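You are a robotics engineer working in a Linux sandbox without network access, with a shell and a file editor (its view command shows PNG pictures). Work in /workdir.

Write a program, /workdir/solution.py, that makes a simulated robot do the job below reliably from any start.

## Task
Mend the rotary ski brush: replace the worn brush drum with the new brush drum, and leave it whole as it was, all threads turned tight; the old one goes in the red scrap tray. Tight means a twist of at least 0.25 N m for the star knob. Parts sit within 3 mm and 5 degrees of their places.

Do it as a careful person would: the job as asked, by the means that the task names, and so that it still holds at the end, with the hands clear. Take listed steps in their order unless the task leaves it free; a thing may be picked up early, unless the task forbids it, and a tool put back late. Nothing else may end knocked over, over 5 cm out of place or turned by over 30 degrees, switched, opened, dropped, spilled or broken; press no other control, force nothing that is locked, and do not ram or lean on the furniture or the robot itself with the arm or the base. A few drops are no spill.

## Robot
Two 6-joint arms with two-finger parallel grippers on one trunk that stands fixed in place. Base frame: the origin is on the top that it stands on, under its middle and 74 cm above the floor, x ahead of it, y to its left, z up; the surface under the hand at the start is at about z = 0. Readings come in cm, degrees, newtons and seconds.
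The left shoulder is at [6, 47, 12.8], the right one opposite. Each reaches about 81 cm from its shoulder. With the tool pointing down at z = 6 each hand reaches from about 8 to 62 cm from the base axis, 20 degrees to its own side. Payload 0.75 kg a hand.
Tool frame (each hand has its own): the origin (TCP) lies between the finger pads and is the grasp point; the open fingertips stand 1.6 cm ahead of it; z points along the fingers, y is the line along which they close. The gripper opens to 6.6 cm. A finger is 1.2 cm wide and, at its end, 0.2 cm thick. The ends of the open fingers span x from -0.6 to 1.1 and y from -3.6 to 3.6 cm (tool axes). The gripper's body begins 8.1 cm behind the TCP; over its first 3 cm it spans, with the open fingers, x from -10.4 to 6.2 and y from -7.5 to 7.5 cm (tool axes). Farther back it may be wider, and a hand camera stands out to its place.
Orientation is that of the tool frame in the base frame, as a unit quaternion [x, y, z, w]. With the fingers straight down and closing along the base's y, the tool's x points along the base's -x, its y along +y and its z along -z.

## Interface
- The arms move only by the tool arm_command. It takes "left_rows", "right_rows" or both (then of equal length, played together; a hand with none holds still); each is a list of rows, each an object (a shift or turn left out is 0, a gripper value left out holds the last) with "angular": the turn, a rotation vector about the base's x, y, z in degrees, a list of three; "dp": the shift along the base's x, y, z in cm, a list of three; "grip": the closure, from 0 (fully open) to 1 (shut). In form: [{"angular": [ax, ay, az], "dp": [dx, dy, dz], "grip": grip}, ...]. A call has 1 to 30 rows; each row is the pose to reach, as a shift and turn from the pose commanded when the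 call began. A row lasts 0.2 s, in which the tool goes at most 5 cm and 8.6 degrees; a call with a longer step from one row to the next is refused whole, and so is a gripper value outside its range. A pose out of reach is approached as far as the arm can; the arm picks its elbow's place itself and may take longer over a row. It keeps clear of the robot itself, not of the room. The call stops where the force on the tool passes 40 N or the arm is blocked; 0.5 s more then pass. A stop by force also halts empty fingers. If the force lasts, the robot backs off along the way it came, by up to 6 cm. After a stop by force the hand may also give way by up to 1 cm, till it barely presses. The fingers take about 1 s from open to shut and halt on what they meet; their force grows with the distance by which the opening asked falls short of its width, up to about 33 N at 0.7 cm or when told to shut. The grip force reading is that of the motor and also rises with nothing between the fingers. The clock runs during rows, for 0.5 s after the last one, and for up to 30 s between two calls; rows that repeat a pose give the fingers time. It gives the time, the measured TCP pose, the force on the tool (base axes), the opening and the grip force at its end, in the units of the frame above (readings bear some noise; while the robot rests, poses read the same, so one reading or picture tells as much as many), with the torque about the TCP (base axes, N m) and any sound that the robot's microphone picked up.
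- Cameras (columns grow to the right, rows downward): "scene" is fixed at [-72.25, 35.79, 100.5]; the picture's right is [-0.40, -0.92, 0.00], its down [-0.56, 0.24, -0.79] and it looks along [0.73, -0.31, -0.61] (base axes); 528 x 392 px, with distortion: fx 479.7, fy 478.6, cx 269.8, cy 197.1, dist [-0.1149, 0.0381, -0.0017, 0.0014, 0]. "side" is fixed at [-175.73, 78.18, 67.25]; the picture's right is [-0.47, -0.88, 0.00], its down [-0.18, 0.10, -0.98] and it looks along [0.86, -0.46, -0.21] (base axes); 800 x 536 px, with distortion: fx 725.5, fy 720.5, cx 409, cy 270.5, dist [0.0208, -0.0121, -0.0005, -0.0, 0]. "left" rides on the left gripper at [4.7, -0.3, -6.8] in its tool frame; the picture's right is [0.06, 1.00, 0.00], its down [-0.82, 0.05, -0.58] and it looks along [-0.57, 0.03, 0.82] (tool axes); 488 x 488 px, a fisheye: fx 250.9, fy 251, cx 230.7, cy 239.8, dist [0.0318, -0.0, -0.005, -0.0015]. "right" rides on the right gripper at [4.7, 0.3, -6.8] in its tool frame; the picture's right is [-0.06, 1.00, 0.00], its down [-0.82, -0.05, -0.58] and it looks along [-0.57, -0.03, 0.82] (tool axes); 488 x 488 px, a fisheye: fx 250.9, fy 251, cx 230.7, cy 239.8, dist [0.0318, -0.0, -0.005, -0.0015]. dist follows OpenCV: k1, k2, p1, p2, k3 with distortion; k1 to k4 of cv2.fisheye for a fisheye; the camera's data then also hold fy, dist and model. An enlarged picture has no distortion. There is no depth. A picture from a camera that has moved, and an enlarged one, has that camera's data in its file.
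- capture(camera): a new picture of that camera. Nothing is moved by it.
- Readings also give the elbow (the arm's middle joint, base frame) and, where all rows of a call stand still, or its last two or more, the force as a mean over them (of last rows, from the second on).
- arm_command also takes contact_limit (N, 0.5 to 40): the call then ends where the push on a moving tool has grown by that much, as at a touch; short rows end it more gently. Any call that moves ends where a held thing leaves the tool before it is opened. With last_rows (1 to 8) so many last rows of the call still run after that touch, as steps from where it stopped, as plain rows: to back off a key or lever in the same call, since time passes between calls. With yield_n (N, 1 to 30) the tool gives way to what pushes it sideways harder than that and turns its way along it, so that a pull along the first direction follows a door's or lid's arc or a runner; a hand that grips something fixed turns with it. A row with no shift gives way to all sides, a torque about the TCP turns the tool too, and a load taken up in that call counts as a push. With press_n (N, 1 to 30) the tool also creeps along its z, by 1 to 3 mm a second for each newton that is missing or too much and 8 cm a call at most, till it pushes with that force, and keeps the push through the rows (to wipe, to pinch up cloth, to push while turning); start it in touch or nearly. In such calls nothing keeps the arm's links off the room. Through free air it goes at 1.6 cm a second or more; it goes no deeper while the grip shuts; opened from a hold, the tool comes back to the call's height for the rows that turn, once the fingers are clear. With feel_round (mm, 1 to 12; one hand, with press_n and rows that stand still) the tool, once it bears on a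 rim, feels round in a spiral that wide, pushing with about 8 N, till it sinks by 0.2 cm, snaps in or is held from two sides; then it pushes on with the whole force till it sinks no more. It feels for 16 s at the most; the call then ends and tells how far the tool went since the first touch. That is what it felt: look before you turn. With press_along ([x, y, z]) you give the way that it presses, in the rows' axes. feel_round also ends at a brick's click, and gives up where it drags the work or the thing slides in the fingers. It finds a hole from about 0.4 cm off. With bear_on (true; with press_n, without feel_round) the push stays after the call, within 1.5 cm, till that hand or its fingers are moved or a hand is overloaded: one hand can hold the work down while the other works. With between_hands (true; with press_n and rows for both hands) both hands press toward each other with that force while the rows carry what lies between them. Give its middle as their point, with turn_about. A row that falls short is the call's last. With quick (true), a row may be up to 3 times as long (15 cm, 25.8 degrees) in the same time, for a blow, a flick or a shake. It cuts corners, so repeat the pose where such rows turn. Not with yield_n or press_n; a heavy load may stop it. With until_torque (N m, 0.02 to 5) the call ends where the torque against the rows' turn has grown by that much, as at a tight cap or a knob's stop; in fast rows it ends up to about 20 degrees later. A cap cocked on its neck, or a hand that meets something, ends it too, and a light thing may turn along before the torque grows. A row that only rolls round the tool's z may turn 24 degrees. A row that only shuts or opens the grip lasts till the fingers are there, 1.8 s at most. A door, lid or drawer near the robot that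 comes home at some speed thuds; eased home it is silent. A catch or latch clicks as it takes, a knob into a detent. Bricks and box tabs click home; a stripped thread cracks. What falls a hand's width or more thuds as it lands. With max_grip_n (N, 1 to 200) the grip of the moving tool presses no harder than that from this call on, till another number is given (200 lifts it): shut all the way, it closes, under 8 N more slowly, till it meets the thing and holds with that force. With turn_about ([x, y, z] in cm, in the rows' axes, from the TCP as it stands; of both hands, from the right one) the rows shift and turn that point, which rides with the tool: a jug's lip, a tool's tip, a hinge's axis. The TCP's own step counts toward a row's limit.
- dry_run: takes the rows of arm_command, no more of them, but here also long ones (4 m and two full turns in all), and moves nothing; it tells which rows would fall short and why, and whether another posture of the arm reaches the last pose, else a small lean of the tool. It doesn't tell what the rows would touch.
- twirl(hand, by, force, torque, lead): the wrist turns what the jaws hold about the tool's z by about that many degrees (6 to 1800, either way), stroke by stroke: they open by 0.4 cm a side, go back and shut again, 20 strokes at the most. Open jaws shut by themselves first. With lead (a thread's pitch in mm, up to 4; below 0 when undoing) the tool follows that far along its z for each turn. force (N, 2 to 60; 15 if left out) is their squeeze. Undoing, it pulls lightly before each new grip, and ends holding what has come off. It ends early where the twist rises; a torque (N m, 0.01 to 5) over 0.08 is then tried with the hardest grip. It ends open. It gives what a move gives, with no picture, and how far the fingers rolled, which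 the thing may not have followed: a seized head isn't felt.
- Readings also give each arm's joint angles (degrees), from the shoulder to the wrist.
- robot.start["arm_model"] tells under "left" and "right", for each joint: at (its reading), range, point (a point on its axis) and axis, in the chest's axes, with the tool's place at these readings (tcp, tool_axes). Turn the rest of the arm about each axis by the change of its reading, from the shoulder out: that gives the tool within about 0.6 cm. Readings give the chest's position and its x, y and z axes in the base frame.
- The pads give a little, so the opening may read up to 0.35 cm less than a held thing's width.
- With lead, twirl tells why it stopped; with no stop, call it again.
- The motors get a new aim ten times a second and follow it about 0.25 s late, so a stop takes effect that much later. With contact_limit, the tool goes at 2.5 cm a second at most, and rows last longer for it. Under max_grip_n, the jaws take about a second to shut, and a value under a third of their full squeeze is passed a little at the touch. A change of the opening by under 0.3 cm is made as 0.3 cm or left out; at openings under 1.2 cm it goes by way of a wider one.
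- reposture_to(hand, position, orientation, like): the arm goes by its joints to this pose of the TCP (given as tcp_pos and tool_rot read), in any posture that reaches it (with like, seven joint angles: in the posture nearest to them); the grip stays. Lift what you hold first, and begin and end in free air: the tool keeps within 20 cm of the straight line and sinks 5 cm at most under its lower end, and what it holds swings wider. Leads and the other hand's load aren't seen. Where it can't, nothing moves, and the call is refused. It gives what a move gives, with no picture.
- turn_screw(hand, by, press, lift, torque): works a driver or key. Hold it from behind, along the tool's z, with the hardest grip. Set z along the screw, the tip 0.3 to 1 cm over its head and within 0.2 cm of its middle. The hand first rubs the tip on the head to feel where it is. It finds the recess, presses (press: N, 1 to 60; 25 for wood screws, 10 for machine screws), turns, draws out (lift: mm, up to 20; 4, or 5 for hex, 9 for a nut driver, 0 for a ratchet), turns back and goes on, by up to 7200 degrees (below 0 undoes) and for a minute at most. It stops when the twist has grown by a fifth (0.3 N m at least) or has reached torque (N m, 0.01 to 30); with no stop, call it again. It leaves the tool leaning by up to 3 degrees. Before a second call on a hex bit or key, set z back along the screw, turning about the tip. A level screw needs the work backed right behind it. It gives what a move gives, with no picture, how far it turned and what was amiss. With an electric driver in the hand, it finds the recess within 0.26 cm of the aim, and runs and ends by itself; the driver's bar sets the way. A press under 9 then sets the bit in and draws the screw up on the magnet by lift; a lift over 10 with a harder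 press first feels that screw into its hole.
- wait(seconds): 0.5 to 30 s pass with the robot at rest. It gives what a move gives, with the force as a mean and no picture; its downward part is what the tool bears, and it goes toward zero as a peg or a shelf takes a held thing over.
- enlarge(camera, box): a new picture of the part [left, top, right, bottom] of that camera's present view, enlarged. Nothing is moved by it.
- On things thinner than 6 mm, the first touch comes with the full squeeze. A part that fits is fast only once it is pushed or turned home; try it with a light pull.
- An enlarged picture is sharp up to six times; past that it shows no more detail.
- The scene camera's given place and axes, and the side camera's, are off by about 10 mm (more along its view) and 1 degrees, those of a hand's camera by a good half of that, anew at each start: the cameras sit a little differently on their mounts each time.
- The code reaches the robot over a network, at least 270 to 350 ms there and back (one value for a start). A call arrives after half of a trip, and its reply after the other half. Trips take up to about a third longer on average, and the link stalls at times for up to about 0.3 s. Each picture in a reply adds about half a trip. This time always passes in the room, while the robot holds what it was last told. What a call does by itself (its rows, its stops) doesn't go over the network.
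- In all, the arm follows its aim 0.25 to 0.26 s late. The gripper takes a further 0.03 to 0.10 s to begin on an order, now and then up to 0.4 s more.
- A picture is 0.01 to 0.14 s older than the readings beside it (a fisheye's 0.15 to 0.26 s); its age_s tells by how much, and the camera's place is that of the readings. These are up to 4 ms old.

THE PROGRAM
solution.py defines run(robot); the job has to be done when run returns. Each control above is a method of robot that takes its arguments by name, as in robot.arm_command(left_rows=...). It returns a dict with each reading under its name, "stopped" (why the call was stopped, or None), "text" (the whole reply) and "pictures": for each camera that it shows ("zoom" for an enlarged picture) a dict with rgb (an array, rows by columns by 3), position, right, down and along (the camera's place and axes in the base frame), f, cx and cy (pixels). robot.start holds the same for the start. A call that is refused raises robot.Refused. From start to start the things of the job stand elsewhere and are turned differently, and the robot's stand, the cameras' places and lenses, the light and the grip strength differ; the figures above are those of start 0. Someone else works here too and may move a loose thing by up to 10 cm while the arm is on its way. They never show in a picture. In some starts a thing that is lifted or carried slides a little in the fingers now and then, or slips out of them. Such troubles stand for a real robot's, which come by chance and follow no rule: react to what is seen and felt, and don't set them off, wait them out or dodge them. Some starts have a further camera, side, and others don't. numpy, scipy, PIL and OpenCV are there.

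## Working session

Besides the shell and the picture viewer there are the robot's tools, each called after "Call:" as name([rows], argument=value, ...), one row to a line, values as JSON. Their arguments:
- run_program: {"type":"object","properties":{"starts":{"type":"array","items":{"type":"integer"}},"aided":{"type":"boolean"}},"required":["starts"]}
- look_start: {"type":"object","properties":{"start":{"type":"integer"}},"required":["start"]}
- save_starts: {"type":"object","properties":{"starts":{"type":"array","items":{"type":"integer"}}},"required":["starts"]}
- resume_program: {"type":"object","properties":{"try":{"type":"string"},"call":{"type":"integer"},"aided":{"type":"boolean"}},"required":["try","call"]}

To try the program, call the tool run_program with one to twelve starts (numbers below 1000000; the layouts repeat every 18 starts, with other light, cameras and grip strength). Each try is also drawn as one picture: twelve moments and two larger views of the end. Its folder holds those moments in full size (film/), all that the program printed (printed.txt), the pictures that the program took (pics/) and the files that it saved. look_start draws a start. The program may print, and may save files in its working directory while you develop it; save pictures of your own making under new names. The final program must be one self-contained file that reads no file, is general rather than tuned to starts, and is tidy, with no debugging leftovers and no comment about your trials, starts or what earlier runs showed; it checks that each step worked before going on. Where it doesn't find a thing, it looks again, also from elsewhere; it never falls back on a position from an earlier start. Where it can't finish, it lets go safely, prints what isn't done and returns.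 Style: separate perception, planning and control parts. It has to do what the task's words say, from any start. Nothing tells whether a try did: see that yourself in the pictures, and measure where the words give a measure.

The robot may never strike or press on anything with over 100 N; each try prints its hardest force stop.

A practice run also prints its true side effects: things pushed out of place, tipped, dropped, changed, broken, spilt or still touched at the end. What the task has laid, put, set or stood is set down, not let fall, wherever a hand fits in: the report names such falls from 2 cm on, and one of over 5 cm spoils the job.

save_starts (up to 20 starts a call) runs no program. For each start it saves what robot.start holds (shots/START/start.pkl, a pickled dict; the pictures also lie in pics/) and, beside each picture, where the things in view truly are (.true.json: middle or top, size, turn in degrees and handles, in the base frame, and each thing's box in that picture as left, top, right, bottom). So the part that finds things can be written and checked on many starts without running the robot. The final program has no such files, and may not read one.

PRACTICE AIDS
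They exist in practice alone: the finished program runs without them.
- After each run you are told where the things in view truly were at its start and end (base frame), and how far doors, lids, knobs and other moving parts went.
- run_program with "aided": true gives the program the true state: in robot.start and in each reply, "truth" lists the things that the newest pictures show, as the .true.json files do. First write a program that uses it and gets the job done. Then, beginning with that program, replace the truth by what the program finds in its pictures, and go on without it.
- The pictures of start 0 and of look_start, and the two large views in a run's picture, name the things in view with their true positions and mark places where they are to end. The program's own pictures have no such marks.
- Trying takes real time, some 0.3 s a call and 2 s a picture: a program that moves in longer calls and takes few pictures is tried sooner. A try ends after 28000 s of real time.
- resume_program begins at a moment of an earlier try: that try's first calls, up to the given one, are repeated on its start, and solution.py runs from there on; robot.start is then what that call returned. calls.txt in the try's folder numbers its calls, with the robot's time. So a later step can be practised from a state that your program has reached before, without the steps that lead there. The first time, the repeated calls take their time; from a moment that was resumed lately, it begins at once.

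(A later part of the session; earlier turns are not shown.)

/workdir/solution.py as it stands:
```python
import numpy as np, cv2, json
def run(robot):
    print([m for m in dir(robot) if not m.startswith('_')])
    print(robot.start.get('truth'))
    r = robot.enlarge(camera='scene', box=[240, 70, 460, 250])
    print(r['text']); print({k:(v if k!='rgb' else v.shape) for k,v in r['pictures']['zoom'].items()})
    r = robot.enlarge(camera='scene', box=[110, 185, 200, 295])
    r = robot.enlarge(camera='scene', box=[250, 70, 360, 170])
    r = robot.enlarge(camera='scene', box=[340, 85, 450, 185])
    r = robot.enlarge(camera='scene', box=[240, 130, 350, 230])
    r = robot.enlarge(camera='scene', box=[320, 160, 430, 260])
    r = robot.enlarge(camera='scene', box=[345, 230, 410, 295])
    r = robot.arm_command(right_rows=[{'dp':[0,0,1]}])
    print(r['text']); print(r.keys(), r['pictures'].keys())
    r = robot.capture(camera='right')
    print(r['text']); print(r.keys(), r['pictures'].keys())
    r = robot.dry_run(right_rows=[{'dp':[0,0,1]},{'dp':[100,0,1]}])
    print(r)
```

```bash
cd /workdir; ls -R runs/003_start6; cat runs/003_start6/calls.txt; head -c 2500 runs/003_start6/printed.txt
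```

```text
runs/003_start6:
calls.txt
film
film.png
pics
printed.txt
solution.py

runs/003_start6/film:
00_0s.png
01_0s.png
02_0s.png
03_5s.png
04_5s.png
05_5s.png
06_5s.png
07_5s.png
08_5s.png
09_6s.png
10_6s.png
11_6s.png

runs/003_start6/pics:
000_left.json
000_left.png
000_right.json
000_right.png
000_scene.json
000_scene.png
000_side.json
000_side.png
001_zoom.json
001_zoom.png
002_zoom.json
002_zoom.png
003_zoom.json
003_zoom.png
004_zoom.json
004_zoom.png
005_zoom.json
005_zoom.png
006_zoom.json
006_zoom.png
007_zoom.json
007_zoom.png
009_right.json
009_right.png
1 0.2 s enlarge
2 0.7 s enlarge
3 1.3 s enlarge
4 1.8 s enlarge
5 2.3 s enlarge
6 2.8 s enlarge
7 3.3 s enlarge
8 4.5 s arm_command
9 4.8 s capture
10 5.4 s dry_run
['Refused', 'start']
[{'name': 'new brush drum', 'centre': [55.6, -25.6, 3.5], 'size': [5.4, 5.3, 7.0], 'yaw': 0.0, 'tilt': 0, 'foot_top_z': [0.0, 7.0]}, {'name': 'clamp disc', 'centre': [10.6, -16.3, 10.4], 'size': [4.4, 4.4, 1.2], 'yaw': -45.0, 'tilt': 0, 'foot_top_z': [9.8, 11.0]}, {'name': 'dust guard', 'centre': [11.5, -15.4, 7.8], 'size': [7.8, 5.4, 9.2], 'yaw': -45.0, 'tilt': 0, 'foot_top_z': [3.2, 12.4]}, {'name': 'star knob', 'centre': [10.6, -16.3, 13.5], 'size': [4.2, 3.6, 2.3], 'yaw': -45.0, 'tilt': 0, 'foot_top_z': [12.4, 14.7]}, {'name': 'worn brush drum', 'centre': [10.6, -16.3, 6.3], 'size': [5.4, 5.3, 7.0], 'yaw': -45.0, 'tilt': 0, 'foot_top_z': [2.8, 9.8]}, {'name': 'scrap', 'top': [39.5, -21.8, 0.4], 'size': [13.4, 11.4], 'yaw': -160.0}, {'name': 'red scrap tray', 'centre': [39.5, -21.8, 1.5], 'size': [14.0, 12.0, 3.0], 'yaw': -160.0, 'tilt': 0, 'foot_top_z': [0.0, 3.0]}]
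2.13 times; it has an f, cx and cy of its own
{'position': array([ 27.92, -96.67,  68.43]), 'right': array([ 0.9973, -0.0733,  0.    ]), 'down': array([-0.0415, -0.5647, -0.8242]), 'along': array([ 0.0604,  0.822 , -0.5663]), 'f': 1022.0, 'cx': 88.7, 'cy': 277.3, 'age_s': 0.067, 'rgb': (393, 528, 3)}
t: 4.5
left_tcp_pos: [30.03, 47.07, 32.42]
left_tool_rot: [0.001, 1.0, 0.0, -0.008]
left_wrist_force: [0.9, -0.7, 1.3]
left_wrist_torque: [0.02, 0.1, 0.02]
left_grip_width: 6.6
left_gripper_force: 0.1
left_joint angles: [-0.1, -19.1, 0.0, 91.0, 0.0, 109.0, -0.3]
left_elbow: [1.79, 47.0, 43.09]
right_tcp_pos: [26.6, -38.55, 38.77]
right_tool_rot: [-0.001, 1.0, -0.003, -0.011]
right_wrist_force: [-5.5, -1.1, -5.6]
right_wrist_torque: [-0.01, -0.09, -0.07]
right_grip_width: 6.6
right_gripper_force: 0.1
right_joint angles: [22.2, -16.8, 0.0, 75.6, 0.2, 122.5, 22.1]
right_elbow: [3.29, -48.09, 43.18]
right joints allow a turn about the tool's z of: [150.0, -190.0]
chest position: [0.0, 0.0, 12.81]
chest axes: [[1.0, 0.0, 0.0], [0.0, 1.0, 0.0], [0.0, 0.0, 1.0]]
dict_keys(['stopped', 'text', 't', 'left_tcp_pos', 'left_tool_rot', 'left_wrist_force', 'left_wrist_torque', 'left_grip_width', 'left_gripper_force', 'left_joint angles', 'left_elbow', 'right_tcp_pos', 'right_tool_rot', 'right_wrist_force', 'right_wrist_torque', 'right_grip_width', 'right_gripper_force', 'right_joint angles', 'right_elbow', "right joints allow a turn about the tool's z of", 'chest position', 'chest axes', 'truth', 'pictures']) dict_keys([])
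taken
dict_keys(['stopped', 'text', 'taken', 'truth', 'pictures'])
```

```bash
cd /workdir; python3 -c "
import cv2,numpy as np
ims=[cv2.imread(f'runs/003_start6/pics/00{s}_zoom.png') for s in range(1,8)]
print([i.shape for i in ims])
ims=[cv2.resize(i,(528,393)) for i in ims]
ims=ims[1:]
cv2.imwrite('tmp/z.png',np.vstack([np.hstack(ims[:3]),np.hstack(ims[3:])]))
"
```

```text
[(393, 528, 3), (393, 528, 3), (393, 528, 3), (393, 528, 3), (393, 528, 3), (393, 528, 3), (393, 528, 3)]
```

View /workdir/tmp/z.png

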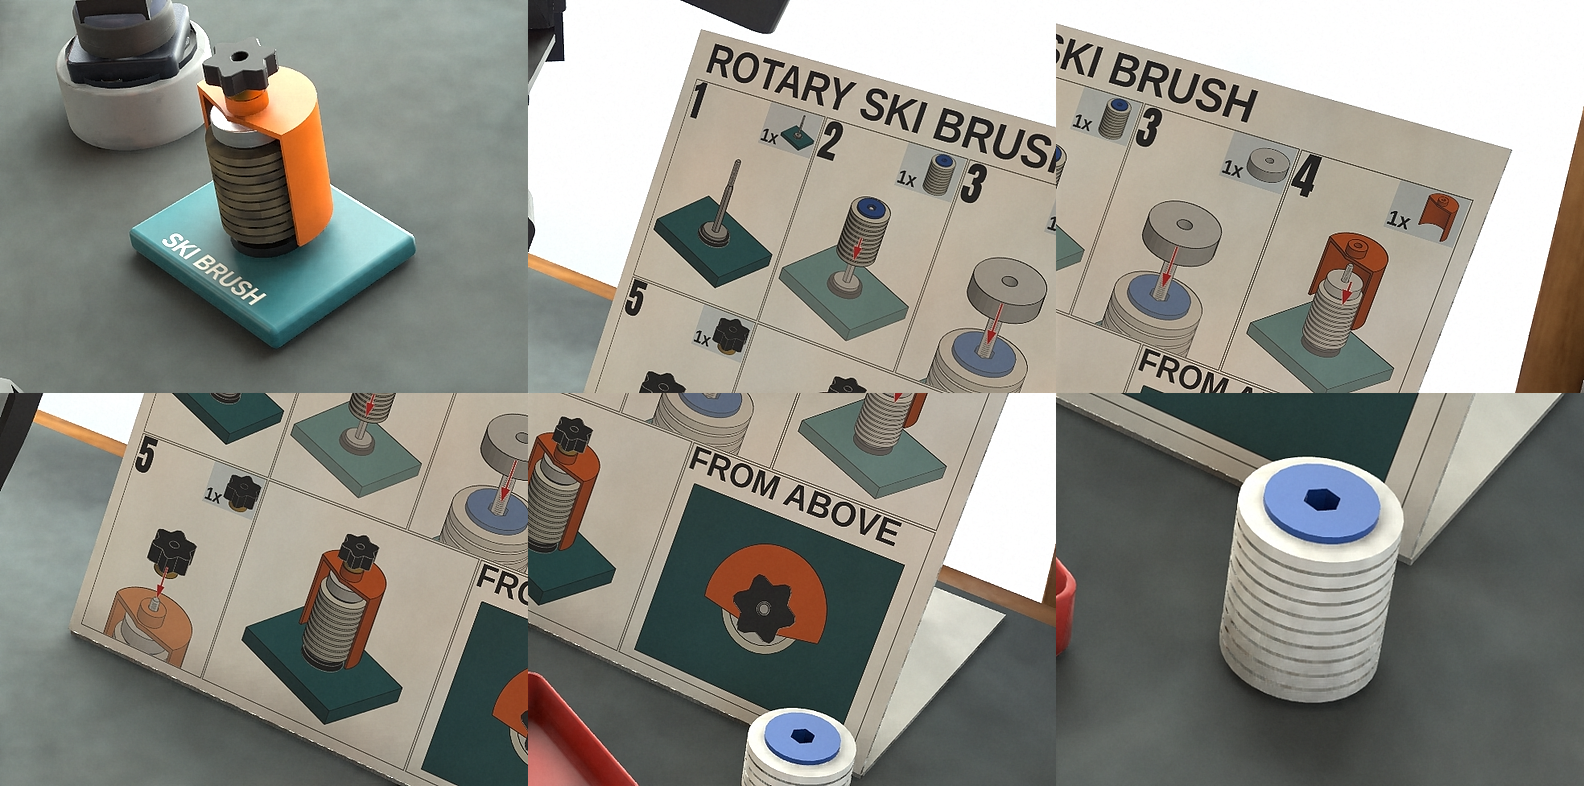

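```bash
cd /workdir; mkdir -p dev; cat > dev/base.py <<'EOF'
import numpy as np, cv2, json, pickle
from scipy.spatial.transform import Rotation as Rot
np.set_printoptions(precision=2, suppress=True, linewidth=160)
DOWN = np.diag([-1.0, 1.0, -1.0])
def down(yaw): return Rot.from_euler('z', yaw, degrees=True).as_matrix() @ DOWN
LOG = []
class Dev:
    def __init__(s, robot):
        s.r = robot; s.last = robot.start; s.n = 0
    @property
    def p(s): return np.array(s.last['right_tcp_pos'], float)
    @property
    def R(s): return Rot.from_quat(s.last['right_tool_rot']).as_matrix()
    def truth(s, name):
        for t in s.last.get('truth') or []:
            if t['name'] == name: return t
    def note(s, tag):
        l = s.last
        rv = Rot.from_matrix(s.R @ DOWN.T).as_euler('ZYX', degrees=True)
        print(f"{tag}: t={l['t']} p={s.p} ypr={rv} F={l['right_wrist_force']} T={l['right_wrist_torque']} w={l['right_grip_width']} gf={l['right_gripper_force']} stop={l['stopped']}")
        extra = [x for x in l['text'].split('\n') if not x.startswith(('left_', 'right_', 'chest', 't:', 'right joints'))]
        if extra: print('    ', extra)
    def show(s, *names):
        for n in names:
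            t = s.truth(n)
            if t: print('     ', n, t['centre'], t['yaw'], t['tilt'], t['foot_top_z'])
    def call(s, name, **kw):
        r = getattr(s.r, name)(**kw)
        if 't' in r: s.last = r
        elif 'truth' in r: s.last = dict(s.last, truth=r['truth'])
        LOG.append((name, kw, r))
        return r
    def rel(s, dp=(0,0,0), rv=(0,0,0), grip=None, step=3.0, astep=8.0, hold=0, **kw):
        dp = np.array(dp, float); rv = np.array(rv, float)
        n = int(max(1, np.ceil(np.linalg.norm(dp)/step), np.ceil(np.linalg.norm(rv)/astep)))
        rows = [{'dp': (dp*(i+1)/n).tolist(), 'angular': (rv*(i+1)/n).tolist()} for i in range(n)]
        rows += [dict(rows[-1]) for _ in range(hold)]
        if grip is not None:
            for r in rows: r['grip'] = grip
        return s.call('arm_command', right_rows=rows, **kw)
    def go(s, p, R=None, it=1, **kw):
        for i in range(it):
            rv = (0,0,0) if R is None else Rot.from_matrix(R @ s.R.T).as_rotvec(degrees=True)
            r = s.rel(np.array(p) - s.p, rv, **kw)
        return r
    def pic(s, cam='right'):
        return s.call('capture', camera=cam)['pictures'][cam]
    def zoom(s, box, cam='right'):
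        return s.call('enlarge', camera=cam, box=[int(b) for b in box])['pictures']['zoom']
    def zoom_at(s, pic, P, half, cam='right'):
        u = project(pic, np.array([P], float))[0]
        h, w = pic['rgb'].shape[:2]
        hx = half * w / h
        u = np.clip(u, [hx, half], [w - hx, h - half])
        return s.zoom([u[0]-hx, u[1]-half, u[0]+hx, u[1]+half], cam)
    def save(s, name='log.pkl'):
        pickle.dump((s.r.start, LOG), open(name, 'wb'))
def project(pic, P):
    Rc = np.array([pic['right'], pic['down'], pic['along']])
    X = (np.asarray(P, float) - pic['position']) @ Rc.T
    fy = pic.get('fy', pic['f'])
    if pic.get('model') == 'fisheye':
        r = np.hypot(X[:,0], X[:,1]); th = np.arctan2(r, X[:,2]); k = pic['dist']
        td = th*(1+k[0]*th**2+k[1]*th**4+k[2]*th**6+k[3]*th**8)
        x, y = X[:,0]/r*td, X[:,1]/r*td
    else:
        x, y = X[:,0]/X[:,2], X[:,1]/X[:,2]
        if 'dist' in pic:
            k1,k2,p1,p2,k3 = pic['dist']; r2 = x*x+y*y; g = 1+k1*r2+k2*r2**2+k3*r2**3
            x, y = x*g+2*p1*x*y+p2*(r2+2*x*x), y*g+p1*(r2+2*y*y)+2*p2*x*y
    return np.stack([pic['f']*x+pic['cx'], fy*y+pic['cy']], 1)
EOF
cat > dev/e1.py <<'EOF'
def run(robot):
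    d = Dev(robot)
    S = np.array(d.truth('star knob')['centre'][:2])
    d.go([S[0], S[1]-3, 30], down(45)); d.note('a')
    d.go([S[0], S[1]-3, 30], down(45)); d.note('a')
    p = d.pic(); z = d.zoom_at(p, [*S, 8], 100); print({k:(v if k!='rgb' else v.shape) for k,v in z.items()}); print({k:(v if k!='rgb' else v.shape) for k,v in p.items()})
    d.go([S[0], S[1], 19], down(45), it=2); d.note('b')
    p = d.pic(); z = d.zoom_at(p, [*S, 12], 80); print({k:(v if k!='rgb' else v.shape) for k,v in z.items()})
    d.zoom([0,0,488,488]); 
    d.zoom([100,120,380,400]); 
    d.go([S[0]-5, S[1]-5, 19], down(45), it=2); d.note('c')
    p = d.pic(); z = d.zoom_at(p, [*S, 10], 100)
    sc = robot.start['pictures']['scene']
    d.zoom_at(sc, [*(S-5), 25], 70, 'scene')
    d.zoom_at(sc, [*S, 11], 20, 'scene')
    sc = robot.start['pictures']['side']
    d.zoom_at(sc, [*S, 8], 40, 'side')
    d.zoom_at(sc, [*(S-5), 25], 70, 'side')
    d.save()
EOF
cat dev/base.py dev/e1.py > solution.py
```

```text
(no output)
```

Call:
run_program(starts=[6], aided=true)

```text
start 6: the program ran to its end; ended at 14 s after 18 calls; force stops 0; side effects: none; picture: runs/004_start6/film.png
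truly, at the start (base frame, cm): new brush drum middle [55.6, -25.6, 3.5], turned 0.0 degrees; clamp disc middle [10.6, -16.3, 10.4], turned -45.0 degrees; dust guard middle [11.5, -15.4, 7.8], turned -45.0 degrees; star knob middle [10.6, -16.3, 13.5], turned -45.0 degrees; worn brush drum middle [10.6, -16.3, 6.3], turned -45.0 degrees; scrap top [39.5, -21.8, 0.4], turned -160.0 degrees; red scrap tray middle [39.5, -21.8, 1.5], turned -160.0 degrees
truly, at the end (base frame, cm): new brush drum middle [55.6, -25.6, 3.5], turned 0.0 degrees; clamp disc middle [10.6, -16.3, 10.4], turned -45.0 degrees; dust guard middle [11.5, -15.4, 7.8], turned -45.0 degrees; star knob middle [10.6, -16.3, 13.5], turned -45.0 degrees; worn brush drum middle [10.6, -16.3, 6.3], turned -45.0 degrees; scrap top [39.5, -21.8, 0.4], turned -160.0 degrees; brush stand middle [10.6, -16.3, 6.6], turned -45.0 degrees; red scrap tray middle [39.5, -21.8, 1.5], turned -160.0 degrees
a: t=2.5 p=[ 12.2  -21.48  30.72] ypr=[40.5   0.11  0.04] F=[-0.6, -3.5, -0.4] T=[-0.1, 0.0, 0.09] w=6.6 gf=0.1 stop=None
     ["right hand out of reach, approached as far as the arm can: row 9 (row 9: the arm would meet the robot's body; short by 2.6 cm and 5.0 degrees)"]
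a: t=3.6 p=[ 12.2  -21.47  30.72] ypr=[40.5  0.   0. ] F=[-0.1, -2.7, -1.7] T=[-0.11, 0.05, 0.1] w=6.6 gf=0.0 stop=None
     ["right hand out of reach, approached as far as the arm can: row 1 (row 1: the arm would meet the robot's body; short by 2.8 cm and 5.0 degrees)"]
{'position': array([  8.41, -24.32,  37.62]), 'right': array([-0.6,  0.8, -0. ]), 'down': array([0.65, 0.49, 0.57]), 'along': array([ 0.46,  0.35, -0.82]), 'f': 426.2, 'cx': 132.1, 'cy': 485.7, 'age_s': 0.208, 'rgb': (488, 488, 3)}
{'position': array([  8.41, -24.33,  37.62]), 'right': array([-0.6,  0.8, -0. ]), 'down': array([0.65, 0.49, 0.57]), 'along': array([ 0.46,  0.35, -0.82]), 'f': 250.9, 'cx': 230.7, 'cy': 239.8, 'fy': 251.0, 'dist': array([ 0.03, -0.  , -0.01, -0.  ]), 'model': 'fisheye', 'age_s': 0.21, 'rgb': (488, 488, 3)}
b: t=6.7 p=[ 12.23 -21.24  30.7 ] ypr=[40.49 -0.37  0.35] F=[1.8, 0.0, 3.3] T=[-0.11, 0.02, 0.13] w=6.6 gf=0.0 stop=None
     ["right hand out of reach, approached as far as the arm can: row 1 (row 1: the arm would meet the robot's body; short by 2.6 cm and 1.0 degrees)"]
{'position': array([  8.44, -24.15,  37.53]), 'right': array([-0.6 ,  0.8 ,  0.01]), 'down': array([0.65, 0.49, 0.58]), 'along': array([ 0.46,  0.35, -0.81]), 'f': 577.1, 'cx': 100.8, 'cy': 519.6, 'age_s': 0.196, 'rgb': (488, 488, 3)}
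c: t=10.8 p=[ 12.2  -21.24  30.63] ypr=[40.49 -0.33  0.24] F=[0.8, 0.2, 1.7] T=[-0.04, 0.04, 0.08] w=6.6 gf=0.1 stop=None
     ["right hand out of reach, approached as far as the arm can: row 1 (row 1: the arm would meet the robot's body; short by 2.6 cm and 1.0 degrees)"]
```

View /workdir/runs/004_start6/film.png

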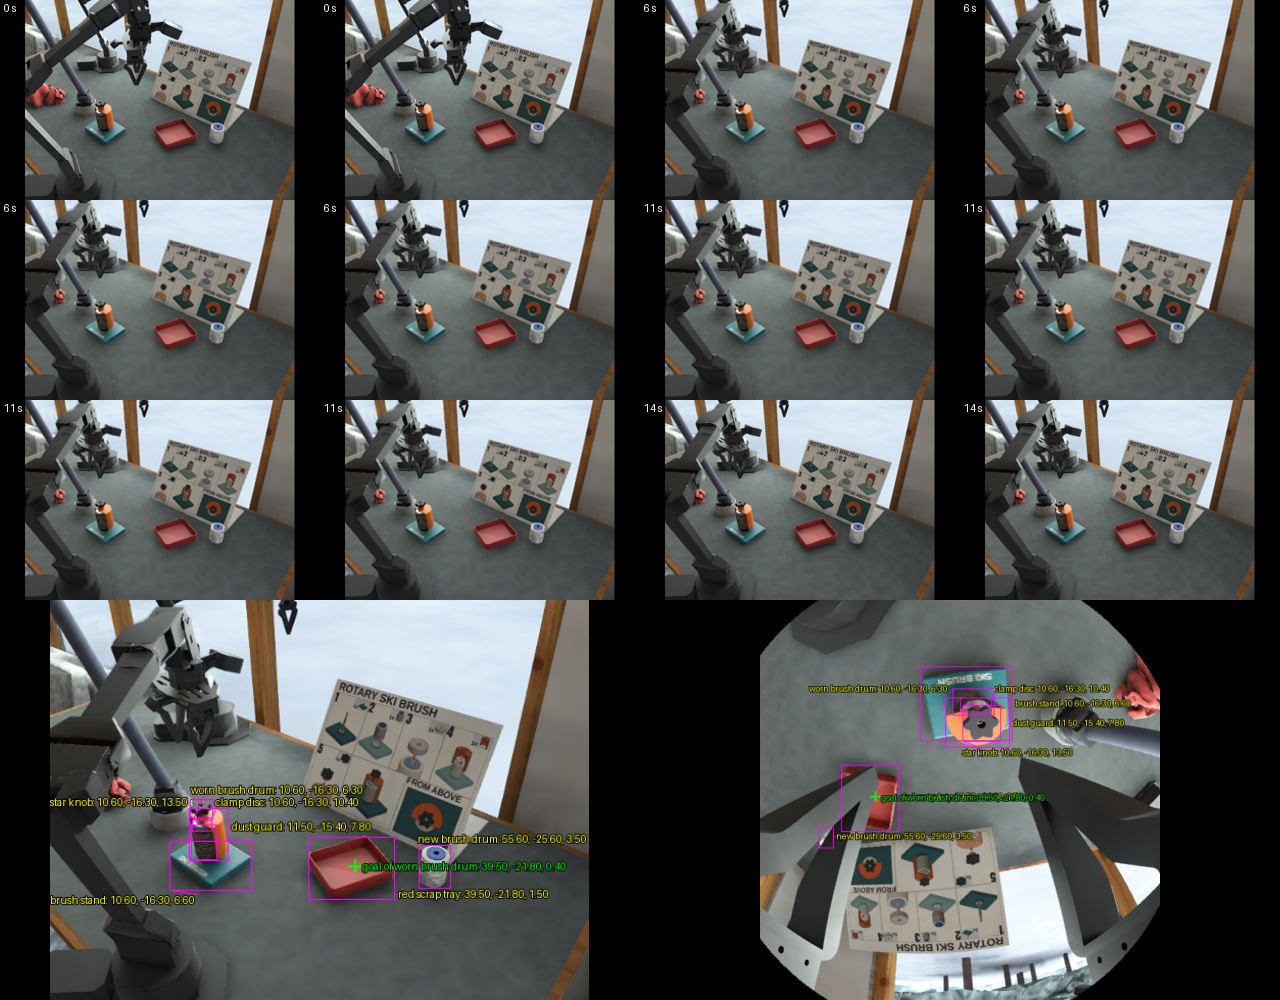

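```bash
cd /workdir; ls runs/004_start6 runs/004_start6/pics; ls; cat > dev/mont.py <<'EOF'
import sys, cv2, numpy as np
out = sys.argv[1]; cols = int(sys.argv[2]); h = int(sys.argv[3])
ims = []
for f in sys.argv[4:]:
    im = cv2.imread(f); s = h/im.shape[0]
    im = cv2.resize(im, None, fx=s, fy=s, interpolation=cv2.INTER_AREA if s < 1 else cv2.INTER_CUBIC)
    cv2.putText(im, f.split('/')[-1][:-4], (4, 16), cv2.FONT_HERSHEY_SIMPLEX, 0.5, (0,255,255), 1)
    ims.append(im)
rows = []
for i in range(0, len(ims), cols): rows.append(np.hstack([im[:h] if im.shape[0]>=h else np.pad(im,((0,h-im.shape[0]),(0,0),(0,0))) for im in ims[i:i+cols]]))
W = max(r.shape[1] for r in rows)
cv2.imwrite(out, np.vstack([np.pad(r, ((0,0),(0,W-r.shape[1]),(0,0))) for r in rows]))
EOF
python3 dev/mont.py tmp/m.png 3 440 runs/004_start6/pics/{003_right,004_zoom,009_zoom,015_zoom,017_zoom,018_zoom}.png
```

```text
runs/004_start6:
calls.txt
film
film.png
log.pkl
pics
printed.txt
solution.py

runs/004_start6/pics:
000_left.json
000_left.png
000_right.json
000_right.png
000_scene.json
000_scene.png
000_side.json
000_side.png
003_right.json
003_right.png
004_zoom.json
004_zoom.png
008_right.json
008_right.png
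009_zoom.json
009_zoom.png
010_zoom.json
010_zoom.png
011_zoom.json
011_zoom.png
015_right.json
015_right.png
016_zoom.json
016_zoom.png
017_zoom.json
017_zoom.png
018_zoom.json
018_zoom.png
019_zoom.json
019_zoom.png
020_zoom.json
020_zoom.png
dev
pics
runs
shots
solution.py
start0
tmp[ WARN:0@0.054] global loadsave.cpp:275 findDecoder imread_('runs/004_start6/pics/015_zoom.png'): can't open/read file: check file path/integrity
Traceback (most recent call last):
  File "/workdir/dev/mont.py", line 5, in <module>
    im = cv2.imread(f); s = h/im.shape[0]
                              ^^^^^^^^
AttributeError: 'NoneType' object has no attribute 'shape'
```

View /workdir/tmp/m.png

```text
The path /workdir/tmp/m.png does not exist. Please provide a valid path.
```

```bash
cd /workdir; python3 dev/mont.py tmp/m.png 3 440 runs/004_start6/pics/{003_right,004_zoom,009_zoom,017_zoom,018_zoom,019_zoom}.png
cat > dev/e2.py <<'EOF'
def run(robot):
    d = Dev(robot)
    S = np.array(d.truth('star knob')['centre'][:2])
    print('S', S)
    d.go([22, -32, 26], down(0)); d.note('a')
    for z in (6, 10, 13.5, 17, 21, 25):
        line = ''
        for yaw in range(-90, 270, 20):
            rows = []
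            ys = np.linspace(0, yaw, 3)[1:]
            for y in ys: rows.append({'dp': (np.array([20, -28, z]) - d.p).tolist(), 'angular': [0, 0, float(y)]})
            rows.append({'dp': (np.array([S[0], S[1], z]) - d.p).tolist(), 'angular': [0, 0, float(yaw)]})
            r = d.call('dry_run', right_rows=rows)
            t = r['text']
            if 'short by' in t:
                import re
                m = re.findall(r'row 3: (.*?); short by ([\d.]+) cm and ([\d.]+)', t)
                line += f" {yaw}:{m[0][1] if m else '?'}{'B' if m and 'body' in m[0][0] else 'J'}"
            else: line += f' {yaw}:ok'
        print(z, line)
    print(t)
EOF
cat dev/base.py dev/e2.py > solution.py
```

```text
(no output)
```

View /workdir/tmp/m.png

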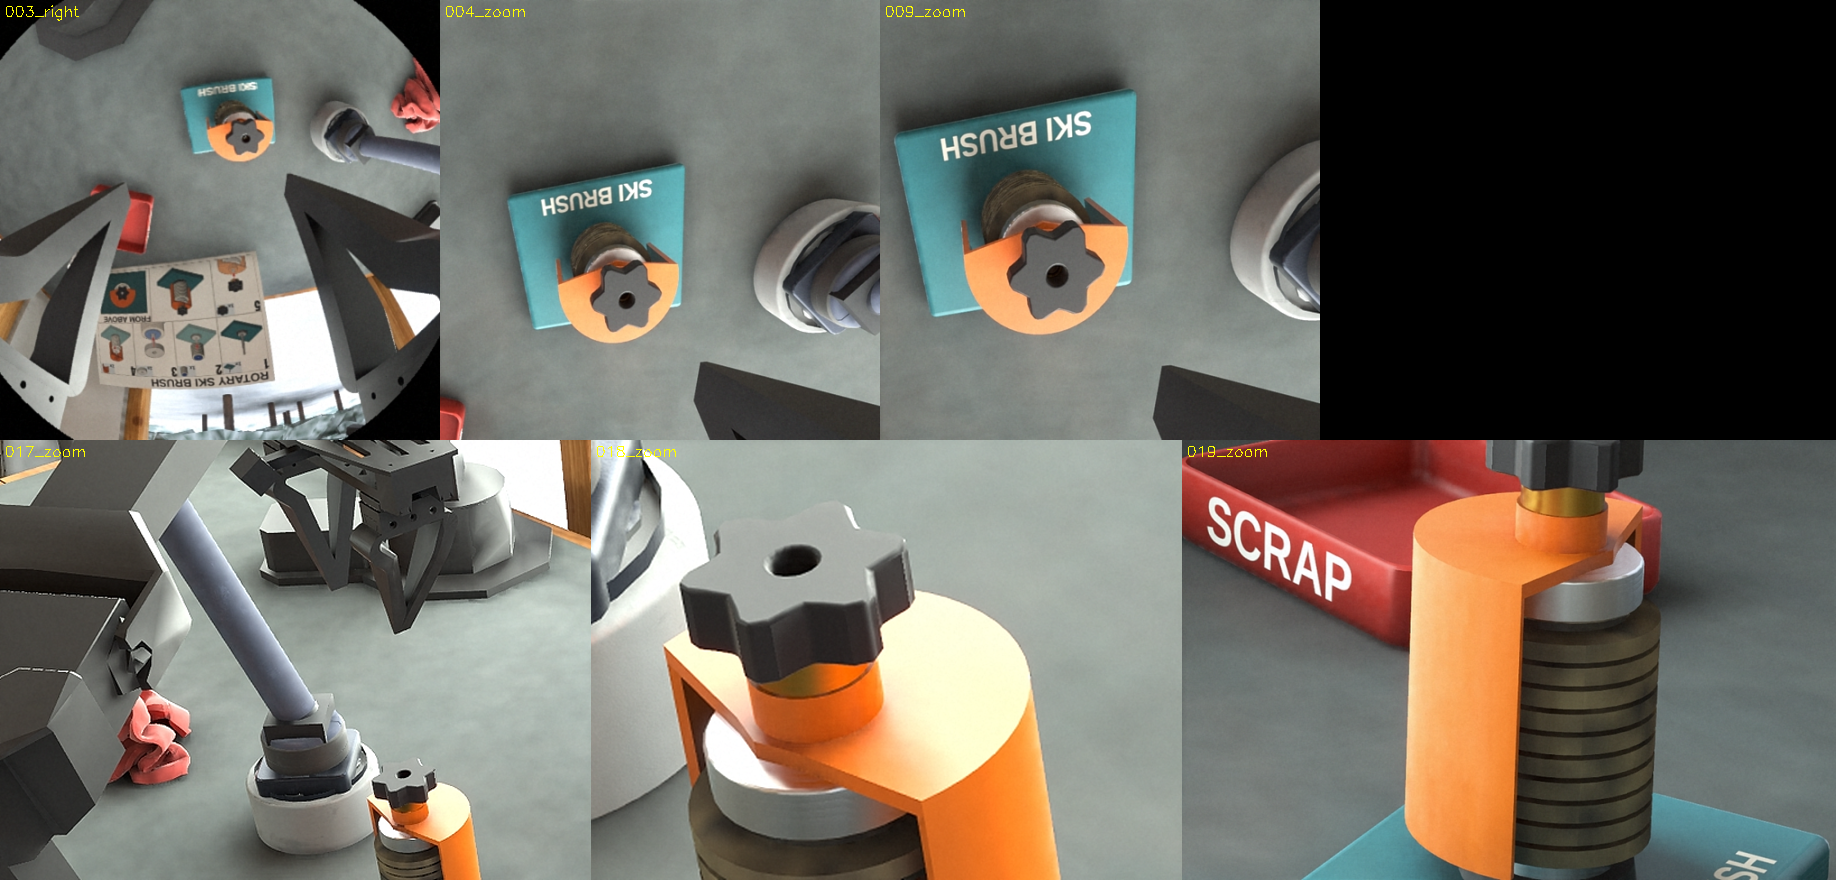

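Call:
run_program(starts=[6,0,1,16], aided=true)

```text
start 6: the program ran to its end; ended at 38 s after 109 calls; force stops 0; side effects: none; picture: runs/005_start6/film.png
truly, at the start (base frame, cm): new brush drum middle [55.6, -25.6, 3.5], turned 0.0 degrees; clamp disc middle [10.6, -16.3, 10.4], turned -45.0 degrees; dust guard middle [11.5, -15.4, 7.8], turned -45.0 degrees; star knob middle [10.6, -16.3, 13.5], turned -45.0 degrees; worn brush drum middle [10.6, -16.3, 6.3], turned -45.0 degrees; scrap top [39.5, -21.8, 0.4], turned -160.0 degrees; red scrap tray middle [39.5, -21.8, 1.5], turned -160.0 degrees
truly, at the end (base frame, cm): new brush drum middle [55.6, -25.6, 3.5], turned 0.0 degrees; clamp disc middle [10.6, -16.3, 10.4], turned -45.0 degrees; dust guard middle [11.5, -15.4, 7.8], turned -45.0 degrees; star knob middle [10.6, -16.3, 13.5], turned -45.0 degrees; worn brush drum middle [10.6, -16.3, 6.3], turned -45.0 degrees; scrap top [39.5, -21.8, 0.4], turned -160.0 degrees; brush stand middle [10.6, -16.3, 6.6], turned -45.0 degrees; red scrap tray middle [39.5, -21.8, 1.5], turned -160.0 degrees
S [ 10.6 -16.3]
a: t=1.7 p=[ 21.98 -31.86  26.06] ypr=[ 0.11  0.11 -0.34] F=[3.1, 2.5, 5.0] T=[-0.01, 0.05, 0.1] w=6.6 gf=0.1 stop=None
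6  -90:3.5B -70:3.6B -50:3.6B -30:3.8B -10:3.7B 10:3.7B 30:3.5B 50:3.2B 70:3.2B 90:3.1B 110:3.0B 130:2.9B 150:3.0B 170:3.0B 190:3.0B 210:3.1B 230:3.2B 250:?J
10  -90:3.5B -70:3.6B -50:3.8B -30:3.8B -10:3.6B 10:3.6B 30:3.6B 50:3.4B 70:3.2B 90:3.1B 110:3.0B 130:2.9B 150:3.0B 170:3.0B 190:3.0B 210:3.1B 230:3.2B 250:?J
13.5  -90:3.5B -70:3.6B -50:3.8B -30:3.7B -10:3.6B 10:3.4B 30:3.5B 50:3.4B 70:3.2B 90:3.1B 110:3.0B 130:2.9B 150:3.0B 170:3.0B 190:3.0B 210:3.1B 230:3.2B 250:?J
17  -90:3.5B -70:3.6B -50:3.8B -30:3.7B -10:3.6B 10:3.4B 30:3.5B 50:3.4B 70:3.2B 90:3.1B 110:3.0B 130:2.9B 150:3.0B 170:3.0B 190:3.0B 210:3.1B 230:3.2B 250:?J
21  -90:3.5B -70:3.7B -50:3.8B -30:3.6B -10:3.4B 10:3.4B 30:3.4B 50:3.4B 70:3.2B 90:3.1B 110:3.0B 130:2.9B 150:3.0B 170:3.0B 190:3.0B 210:3.1B 230:3.2B 250:?J
25  -90:3.5B -70:3.7B -50:3.8B -30:3.6B -10:3.5B 10:3.4B 30:3.4B 50:3.4B 70:3.2B 90:3.1B 110:3.0B 130:2.9B 150:3.0B 170:3.0B 190:3.0B 210:3.1B 230:3.2B 250:?J
right hand would fall short: row 2, 3 (row 2: joint 6 at its end (1 is at the shoulder); short by 0.1 cm and 21.0 degrees; no clear posture reaches the last pose from here; it does with the tool turned by [5.0, 14.0, 0.0] degrees about the base axes)

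start 0: the program ran to its end; ended at 36 s after 109 calls; force stops 0; side effects: none; picture: runs/005_start0/film.png
truly, at the start (base frame, cm): new brush drum middle [12.2, 0.0, 3.5], turned -148.0 degrees; clamp disc middle [3.5, -16.3, 10.4], turned -45.0 degrees; dust guard middle [4.4, -15.4, 7.8], turned -45.0 degrees; star knob middle [3.5, -16.3, 13.5], turned -45.0 degrees; worn brush drum middle [3.5, -16.3, 6.3], turned -45.0 degrees; scrap top [31.1, -26.8, 0.4], turned 177.0 degrees; red scrap tray middle [31.1, -26.8, 1.5], turned 177.0 degrees
truly, at the end (base frame, cm): new brush drum middle [12.2, 0.0, 3.5], turned -148.0 degrees; clamp disc middle [3.5, -16.3, 10.4], turned -45.0 degrees; dust guard middle [4.4, -15.4, 7.8], turned -45.0 degrees; star knob middle [3.5, -16.3, 13.5], turned -45.0 degrees; worn brush drum middle [3.5, -16.3, 6.3], turned -45.0 degrees; scrap top [31.1, -26.8, 0.4], turned 177.0 degrees; red scrap tray middle [31.1, -26.8, 1.5], turned 177.0 degrees; brush stand middle [3.5, -16.3, 6.6], turned -45.0 degrees; leaflet middle [45.2, -7.3, 13.3], turned -51.0 degrees
S [  3.5 -16.3]
a: t=2.1 p=[ 22.04 -31.95  26.19] ypr=[ 0.23 -0.23 -0.57] F=[3.8, 1.3, 3.2] T=[-0.04, 0.09, 0.07] w=6.59 gf=0.0 stop=None
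6  -90:10.6B -70:10.5B -50:10.6B -30:10.8B -10:10.7B 10:10.7B 30:10.6B 50:10.5B 70:10.4B 90:10.3B 110:10.0B 130:9.8B 150:10.0B 170:9.9B 190:9.9B 210:10.0B 230:10.0B 250:?J
10  -90:10.6B -70:10.5B -50:10.8B -30:10.7B -10:10.7B 10:10.7B 30:10.6B 50:10.6B 70:10.4B 90:10.3B 110:10.0B 130:9.8B 150:10.0B 170:9.9B 190:9.9B 210:10.0B 230:10.0B 250:?J
13.5  -90:10.6B -70:10.5B -50:10.7B -30:10.7B -10:10.6B 10:10.6B 30:10.7B 50:10.5B 70:10.4B 90:10.3B 110:10.0B 130:9.8B 150:10.0B 170:9.9B 190:9.9B 210:10.0B 230:10.0B 250:?J
17  -90:10.6B -70:10.5B -50:10.7B -30:10.7B -10:10.6B 10:10.6B 30:10.7B 50:10.5B 70:10.4B 90:10.3B 110:10.0B 130:9.8B 150:10.0B 170:9.9B 190:9.9B 210:10.0B 230:10.0B 250:?J
21  -90:10.6B -70:10.5B -50:10.7B -30:10.6B -10:10.6B 10:10.6B 30:10.4B 50:10.5B 70:10.4B 90:10.3B 110:10.0B 130:9.8B 150:10.0B 170:9.9B 190:9.9B 210:10.0B 230:10.0B 250:?J
25  -90:10.6B -70:10.5B -50:10.7B -30:10.6B -10:10.6B 10:10.6B 30:10.4B 50:10.5B 70:10.4B 90:10.3B 110:10.0B 130:9.8B 150:10.0B 170:9.9B 190:9.9B 210:10.0B 230:10.0B 250:?J
right hand would fall short: row 2, 3 (row 2: joint 6 at its end (1 is at the shoulder); short by 0.1 cm and 21.0 degrees; no clear posture reaches the last pose from here; it does with the tool turned by [10.0, 28.0, -1.0] degrees about the base axes)

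start 1: the program ran to its end; ended at 41 s after 109 calls; force stops 0; side effects: none; picture: runs/005_start1/film.png
truly, at the start (base frame, cm): new brush drum middle [32.2, -25.2, 3.5], turned 38.0 degrees; clamp disc middle [7.1, -12.7, 10.4], turned -45.0 degrees; dust guard middle [7.9, -11.9, 7.8], turned -45.0 degrees; star knob middle [7.1, -12.7, 13.5], turned -45.0 degrees; worn brush drum middle [7.1, -12.7, 6.3], turned -45.0 degrees; scrap top [19.6, -33.8, 0.4], turned -115.0 degrees; red scrap tray middle [19.6, -33.8, 1.5], turned -115.0 degrees
truly, at the end (base frame, cm): new brush drum middle [32.2, -25.2, 3.5], turned 38.0 degrees; clamp disc middle [7.1, -12.7, 10.4], turned -45.0 degrees; dust guard middle [7.9, -11.9, 7.8], turned -45.0 degrees; star knob middle [7.1, -12.7, 13.5], turned -45.0 degrees; worn brush drum middle [7.1, -12.7, 6.3], turned -45.0 degrees; scrap top [19.6, -33.8, 0.4], turned -115.0 degrees; red scrap tray middle [19.6, -33.8, 1.5], turned -115.0 degrees; brush stand middle [7.1, -12.7, 6.6], turned -45.0 degrees; leaflet middle [40.2, 1.2, 13.3], turned -66.0 degrees
S [  7.1 -12.7]
a: t=1.9 p=[ 22.02 -32.11  26.43] ypr=[ 0.23 -0.57 -0.  ] F=[1.0, 0.7, 3.8] T=[0.01, 0.09, 0.08] w=6.6 gf=0.1 stop=None
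6  -90:8.8B -70:8.8B -50:8.8B -30:9.0B -10:9.0B 10:9.0B 30:8.9B 50:8.6B 70:8.5B 90:8.6B 110:8.4B 130:8.2B 150:8.4B 170:8.2B 190:8.1B 210:8.1B 230:8.3B 250:?J
10  -90:8.8B -70:8.8B -50:9.0B -30:9.0B -10:9.0B 10:8.9B 30:8.9B 50:8.8B 70:8.5B 90:8.6B 110:8.4B 130:8.2B 150:8.4B 170:8.2B 190:8.1B 210:8.1B 230:8.3B 250:?J
13.5  -90:8.8B -70:8.8B -50:9.0B -30:9.0B -10:8.7B 10:8.7B 30:8.9B 50:8.9B 70:8.5B 90:8.6B 110:8.4B 130:8.2B 150:8.4B 170:8.2B 190:8.1B 210:8.1B 230:8.3B 250:?J
17  -90:8.8B -70:8.8B -50:9.0B -30:9.0B -10:8.7B 10:8.7B 30:8.9B 50:8.9B 70:8.5B 90:8.6B 110:8.4B 130:8.2B 150:8.4B 170:8.2B 190:8.1B 210:8.1B 230:8.3B 250:?J
21  -90:8.8B -70:8.8B -50:9.0B -30:8.7B -10:8.8B 10:8.8B 30:8.6B 50:8.9B 70:8.5B 90:8.6B 110:8.4B 130:8.2B 150:8.4B 170:8.2B 190:8.1B 210:8.1B 230:8.3B 250:?J
25  -90:8.8B -70:8.8B -50:9.0B -30:8.7B -10:8.8B 10:8.8B 30:8.6B 50:8.9B 70:8.5B 90:8.6B 110:8.4B 130:8.2B 150:8.4B 170:8.2B 190:8.1B 210:8.1B 230:8.3B 250:?J
right hand would fall short: row 2, 3 (row 2: joint 6 at its end (1 is at the shoulder); short by 0.1 cm and 21.0 degrees; no clear posture reaches the last pose from here; it does with the tool turned by [10.0, 28.0, 0.0] degrees about the base axes)

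start 16: the program ran to its end; ended at 35 s after 109 calls; force stops 0; side effects: none; picture: runs/005_start16/film.png
truly, at the start (base frame, cm): new brush drum middle [6.1, -32.8, 3.5], turned -57.0 degrees; clamp disc middle [7.1, -12.7, 10.4], turned -45.0 degrees; dust guard middle [7.9, -11.9, 7.8], turned -45.0 degrees; star knob middle [7.1, -12.7, 13.5], turned -45.0 degrees; worn brush drum middle [7.1, -12.7, 6.3], turned -45.0 degrees; scrap top [26.9, -20.1, 0.4], turned -141.0 degrees; red scrap tray middle [26.9, -20.1, 1.5], turned -141.0 degrees
truly, at the end (base frame, cm): new brush drum middle [6.1, -32.8, 3.5], turned -57.0 degrees; clamp disc middle [7.1, -12.7, 10.4], turned -45.0 degrees; dust guard middle [7.9, -11.9, 7.8], turned -45.0 degrees; star knob middle [7.1, -12.7, 13.5], turned -45.0 degrees; worn brush drum middle [7.1, -12.7, 6.3], turned -45.0 degrees; scrap top [26.9, -20.1, 0.4], turned -141.0 degrees; red scrap tray middle [26.9, -20.1, 1.5], turned -141.0 degrees; brush stand middle [7.1, -12.7, 6.6], turned -45.0 degrees; leaflet middle [49.2, -1.3, 13.3], turned -57.0 degrees
S [  7.1 -12.7]
a: t=1.7 p=[ 22.16 -31.98  26.31] ypr=[-0.23 -0.   -0.34] F=[3.2, 1.7, 4.2] T=[0.01, 0.08, 0.09] w=6.6 gf=0.0 stop=None
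6  -90:9.1B -70:9.1B -50:9.1B -30:9.3B -10:9.1B 10:9.1B 30:9.0B 50:8.8B 70:8.6B 90:8.6B 110:8.4B 130:8.4B 150:8.5B 170:8.4B 190:8.4B 210:8.5B 230:8.6B 250:?J
10  -90:9.1B -70:9.1B -50:9.3B -30:9.2B -10:9.1B 10:9.0B 30:9.0B 50:8.9B 70:8.6B 90:8.6B 110:8.4B 130:8.4B 150:8.5B 170:8.4B 190:8.4B 210:8.5B 230:8.6B 250:?J
13.5  -90:9.1B -70:9.1B -50:9.2B -30:9.3B -10:9.0B 10:8.9B 30:8.9B 50:8.9B 70:8.6B 90:8.6B 110:8.4B 130:8.4B 150:8.5B 170:8.4B 190:8.4B 210:8.5B 230:8.6B 250:?J
17  -90:9.1B -70:9.1B -50:9.2B -30:9.3B -10:9.0B 10:8.9B 30:8.9B 50:8.9B 70:8.6B 90:8.6B 110:8.4B 130:8.4B 150:8.5B 170:8.4B 190:8.4B 210:8.5B 230:8.6B 250:?J
21  -90:9.1B -70:9.1B -50:9.2B -30:9.0B -10:9.0B 10:8.9B 30:8.7B 50:8.9B 70:8.6B 90:8.6B 110:8.4B 130:8.4B 150:8.5B 170:8.4B 190:8.4B 210:8.5B 230:8.6B 250:?J
25  -90:9.1B -70:9.1B -50:9.2B -30:9.0B -10:9.0B 10:8.9B 30:8.7B 50:8.9B 70:8.6B 90:8.6B 110:8.4B 130:8.4B 150:8.5B 170:8.4B 190:8.4B 210:8.5B 230:8.6B 250:?J
right hand would fall short: row 2, 3 (row 2: joint 6 at its end (1 is at the shoulder); short by 0.2 cm and 20.0 degrees; no clear posture reaches the last pose from here; it does with the tool turned by [10.0, 28.0, 0.0] degrees about the base axes)
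```

```bash
cd /workdir; cat > dev/e3.py <<'EOF'
def run(robot):
    d = Dev(robot)
    S = np.array(d.truth('star knob')['centre'][:2])
    print('S', S)
    d.go([22, -32, 26], down(0)); d.note('a')
    B = np.array([6, -47.])
    def test(p, yaw=0):
        rows = [{'dp': (np.array(p) - d.p).tolist(), 'angular': [0, 0, float(yaw)]}]
        r = d.call('dry_run', right_rows=rows)
        return r['text']
    for rad in (20, 31, 45):
        for a in (70, 75, 78, 82, 88, 95, 105, 120, 140, -70, -80, -100):
            p = [*(B + rad*np.array([np.cos(np.radians(a)), np.sin(np.radians(a))])), 16]
            print(rad, a, np.array(p), test(p, a/2)[28:])
    print(test([7.5,-2.7,6]))
    print(test([12.2,0,6]))
    for z in (14, 20, 26):
      for yaw in (45, 90, 135):
        try:
            r = d.call('reposture_to', hand='right', position=[*S, z+6], orientation=Rot.from_matrix(down(yaw)).as_quat().tolist())
            d.note('rep'); print(r['right_joint angles'])
        except robot.Refused as e:
            print('refused', e)
EOF
cat dev/base.py dev/e3.py > solution.py
```

```text
(no output)
```

Call:
run_program(starts=[0], aided=true)

```text
start 0: the program ran to its end; ended at 17 s after 48 calls; force stops 0; side effects: none; picture: runs/006_start0/film.png
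truly, at the start (base frame, cm): new brush drum middle [12.2, 0.0, 3.5], turned -148.0 degrees; clamp disc middle [3.5, -16.3, 10.4], turned -45.0 degrees; dust guard middle [4.4, -15.4, 7.8], turned -45.0 degrees; star knob middle [3.5, -16.3, 13.5], turned -45.0 degrees; worn brush drum middle [3.5, -16.3, 6.3], turned -45.0 degrees; scrap top [31.1, -26.8, 0.4], turned 177.0 degrees; red scrap tray middle [31.1, -26.8, 1.5], turned 177.0 degrees
truly, at the end (base frame, cm): new brush drum middle [12.2, 0.0, 3.5], turned -148.0 degrees; clamp disc middle [3.5, -16.3, 10.4], turned -45.0 degrees; dust guard middle [4.4, -15.4, 7.8], turned -45.0 degrees; star knob middle [3.5, -16.3, 13.5], turned -45.0 degrees; worn brush drum middle [3.5, -16.3, 6.3], turned -45.0 degrees; scrap top [31.1, -26.8, 0.4], turned 177.0 degrees; red scrap tray middle [31.1, -26.8, 1.5], turned 177.0 degrees; brush stand middle [3.5, -16.3, 6.6], turned -45.0 degrees; leaflet middle [45.2, -7.3, 13.3], turned -51.0 degrees
; no clear posture reaches the last pose from here; it does with the tool turned by [1.0, 15.0, 0.0] degrees about the base axes)
45 88 [ 7.57 -2.03 16.  ]  row 1 (row 1: the arm would meet the robot's body; short by 15.2 cm and 19.0 degrees; no clear posture reaches the last pose from here; it does with the tool turned by [1.0, 30.0, 0.0] degrees about the base axes)
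45 95 [ 2.08 -2.17 16.  ]  row 1 (row 1: the arm would meet the robot's body; short by 20.6 cm and 26.0 degrees; no clear posture reaches the last pose from here)
45 105 [-5.65 -3.53 16.  ]  row 1 (row 1: the arm would meet the robot's body; short by 26.6 cm and 34.0 degrees; no clear posture reaches the last pose from here)
45 120 [-16.5   -8.03  16.  ]  row 1 (row 1: the arm would meet the robot's body; short by 33.8 cm and 44.0 degrees; no clear posture reaches the last pose from here)
45 140 [-28.47 -18.07  16.  ]  row 1 (row 1: the arm would meet the robot's body; short by 41.4 cm and 54.0 degrees; no clear posture reaches the last pose from here)
45 -70 [ 21.39 -89.29  16.  ]  row 1 (row 1: the arm would meet the robot's body; short by 9.0 cm and 6.0 degrees; no clear posture reaches the last pose from here; it does with the tool turned by [-12.0, 9.0, 0.0] degrees about the base axes)
45 -80 [ 13.81 -91.32  16.  ]  row 1 (row 1: the arm would meet the robot's body; short by 22.1 cm and 14.0 degrees; no clear posture reaches the last pose from here)
45 -100 [ -1.81 -91.32  16.  ]  row 1 (row 1: the arm would meet the robot's body; short by 36.0 cm and 28.0 degrees; no clear posture reaches the last pose from here)
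right hand would fall short: row 1 (row 1: the arm would meet the robot's body; short by 16.7 cm and 0.0 degrees; no clear posture reaches the last pose from here; it does with the tool turned by [0.0, 30.0, 0.0] degrees about the base axes)
right hand would fall short: row 1 (row 1: the arm would meet the robot's body; short by 11.6 cm and 0.0 degrees; no clear posture reaches the last pose from here; it does with the tool turned by [0.0, 30.0, 0.0] degrees about the base axes)
refused it found no way there; nothing moved
refused it found no way there; nothing moved
refused it found no way there; nothing moved
refused it found no way there; nothing moved
refused it found no way there; nothing moved
refused it found no way there; nothing moved
refused it found no way there; nothing moved
refused it found no way there; nothing moved
refused it found no way there; nothing moved
```

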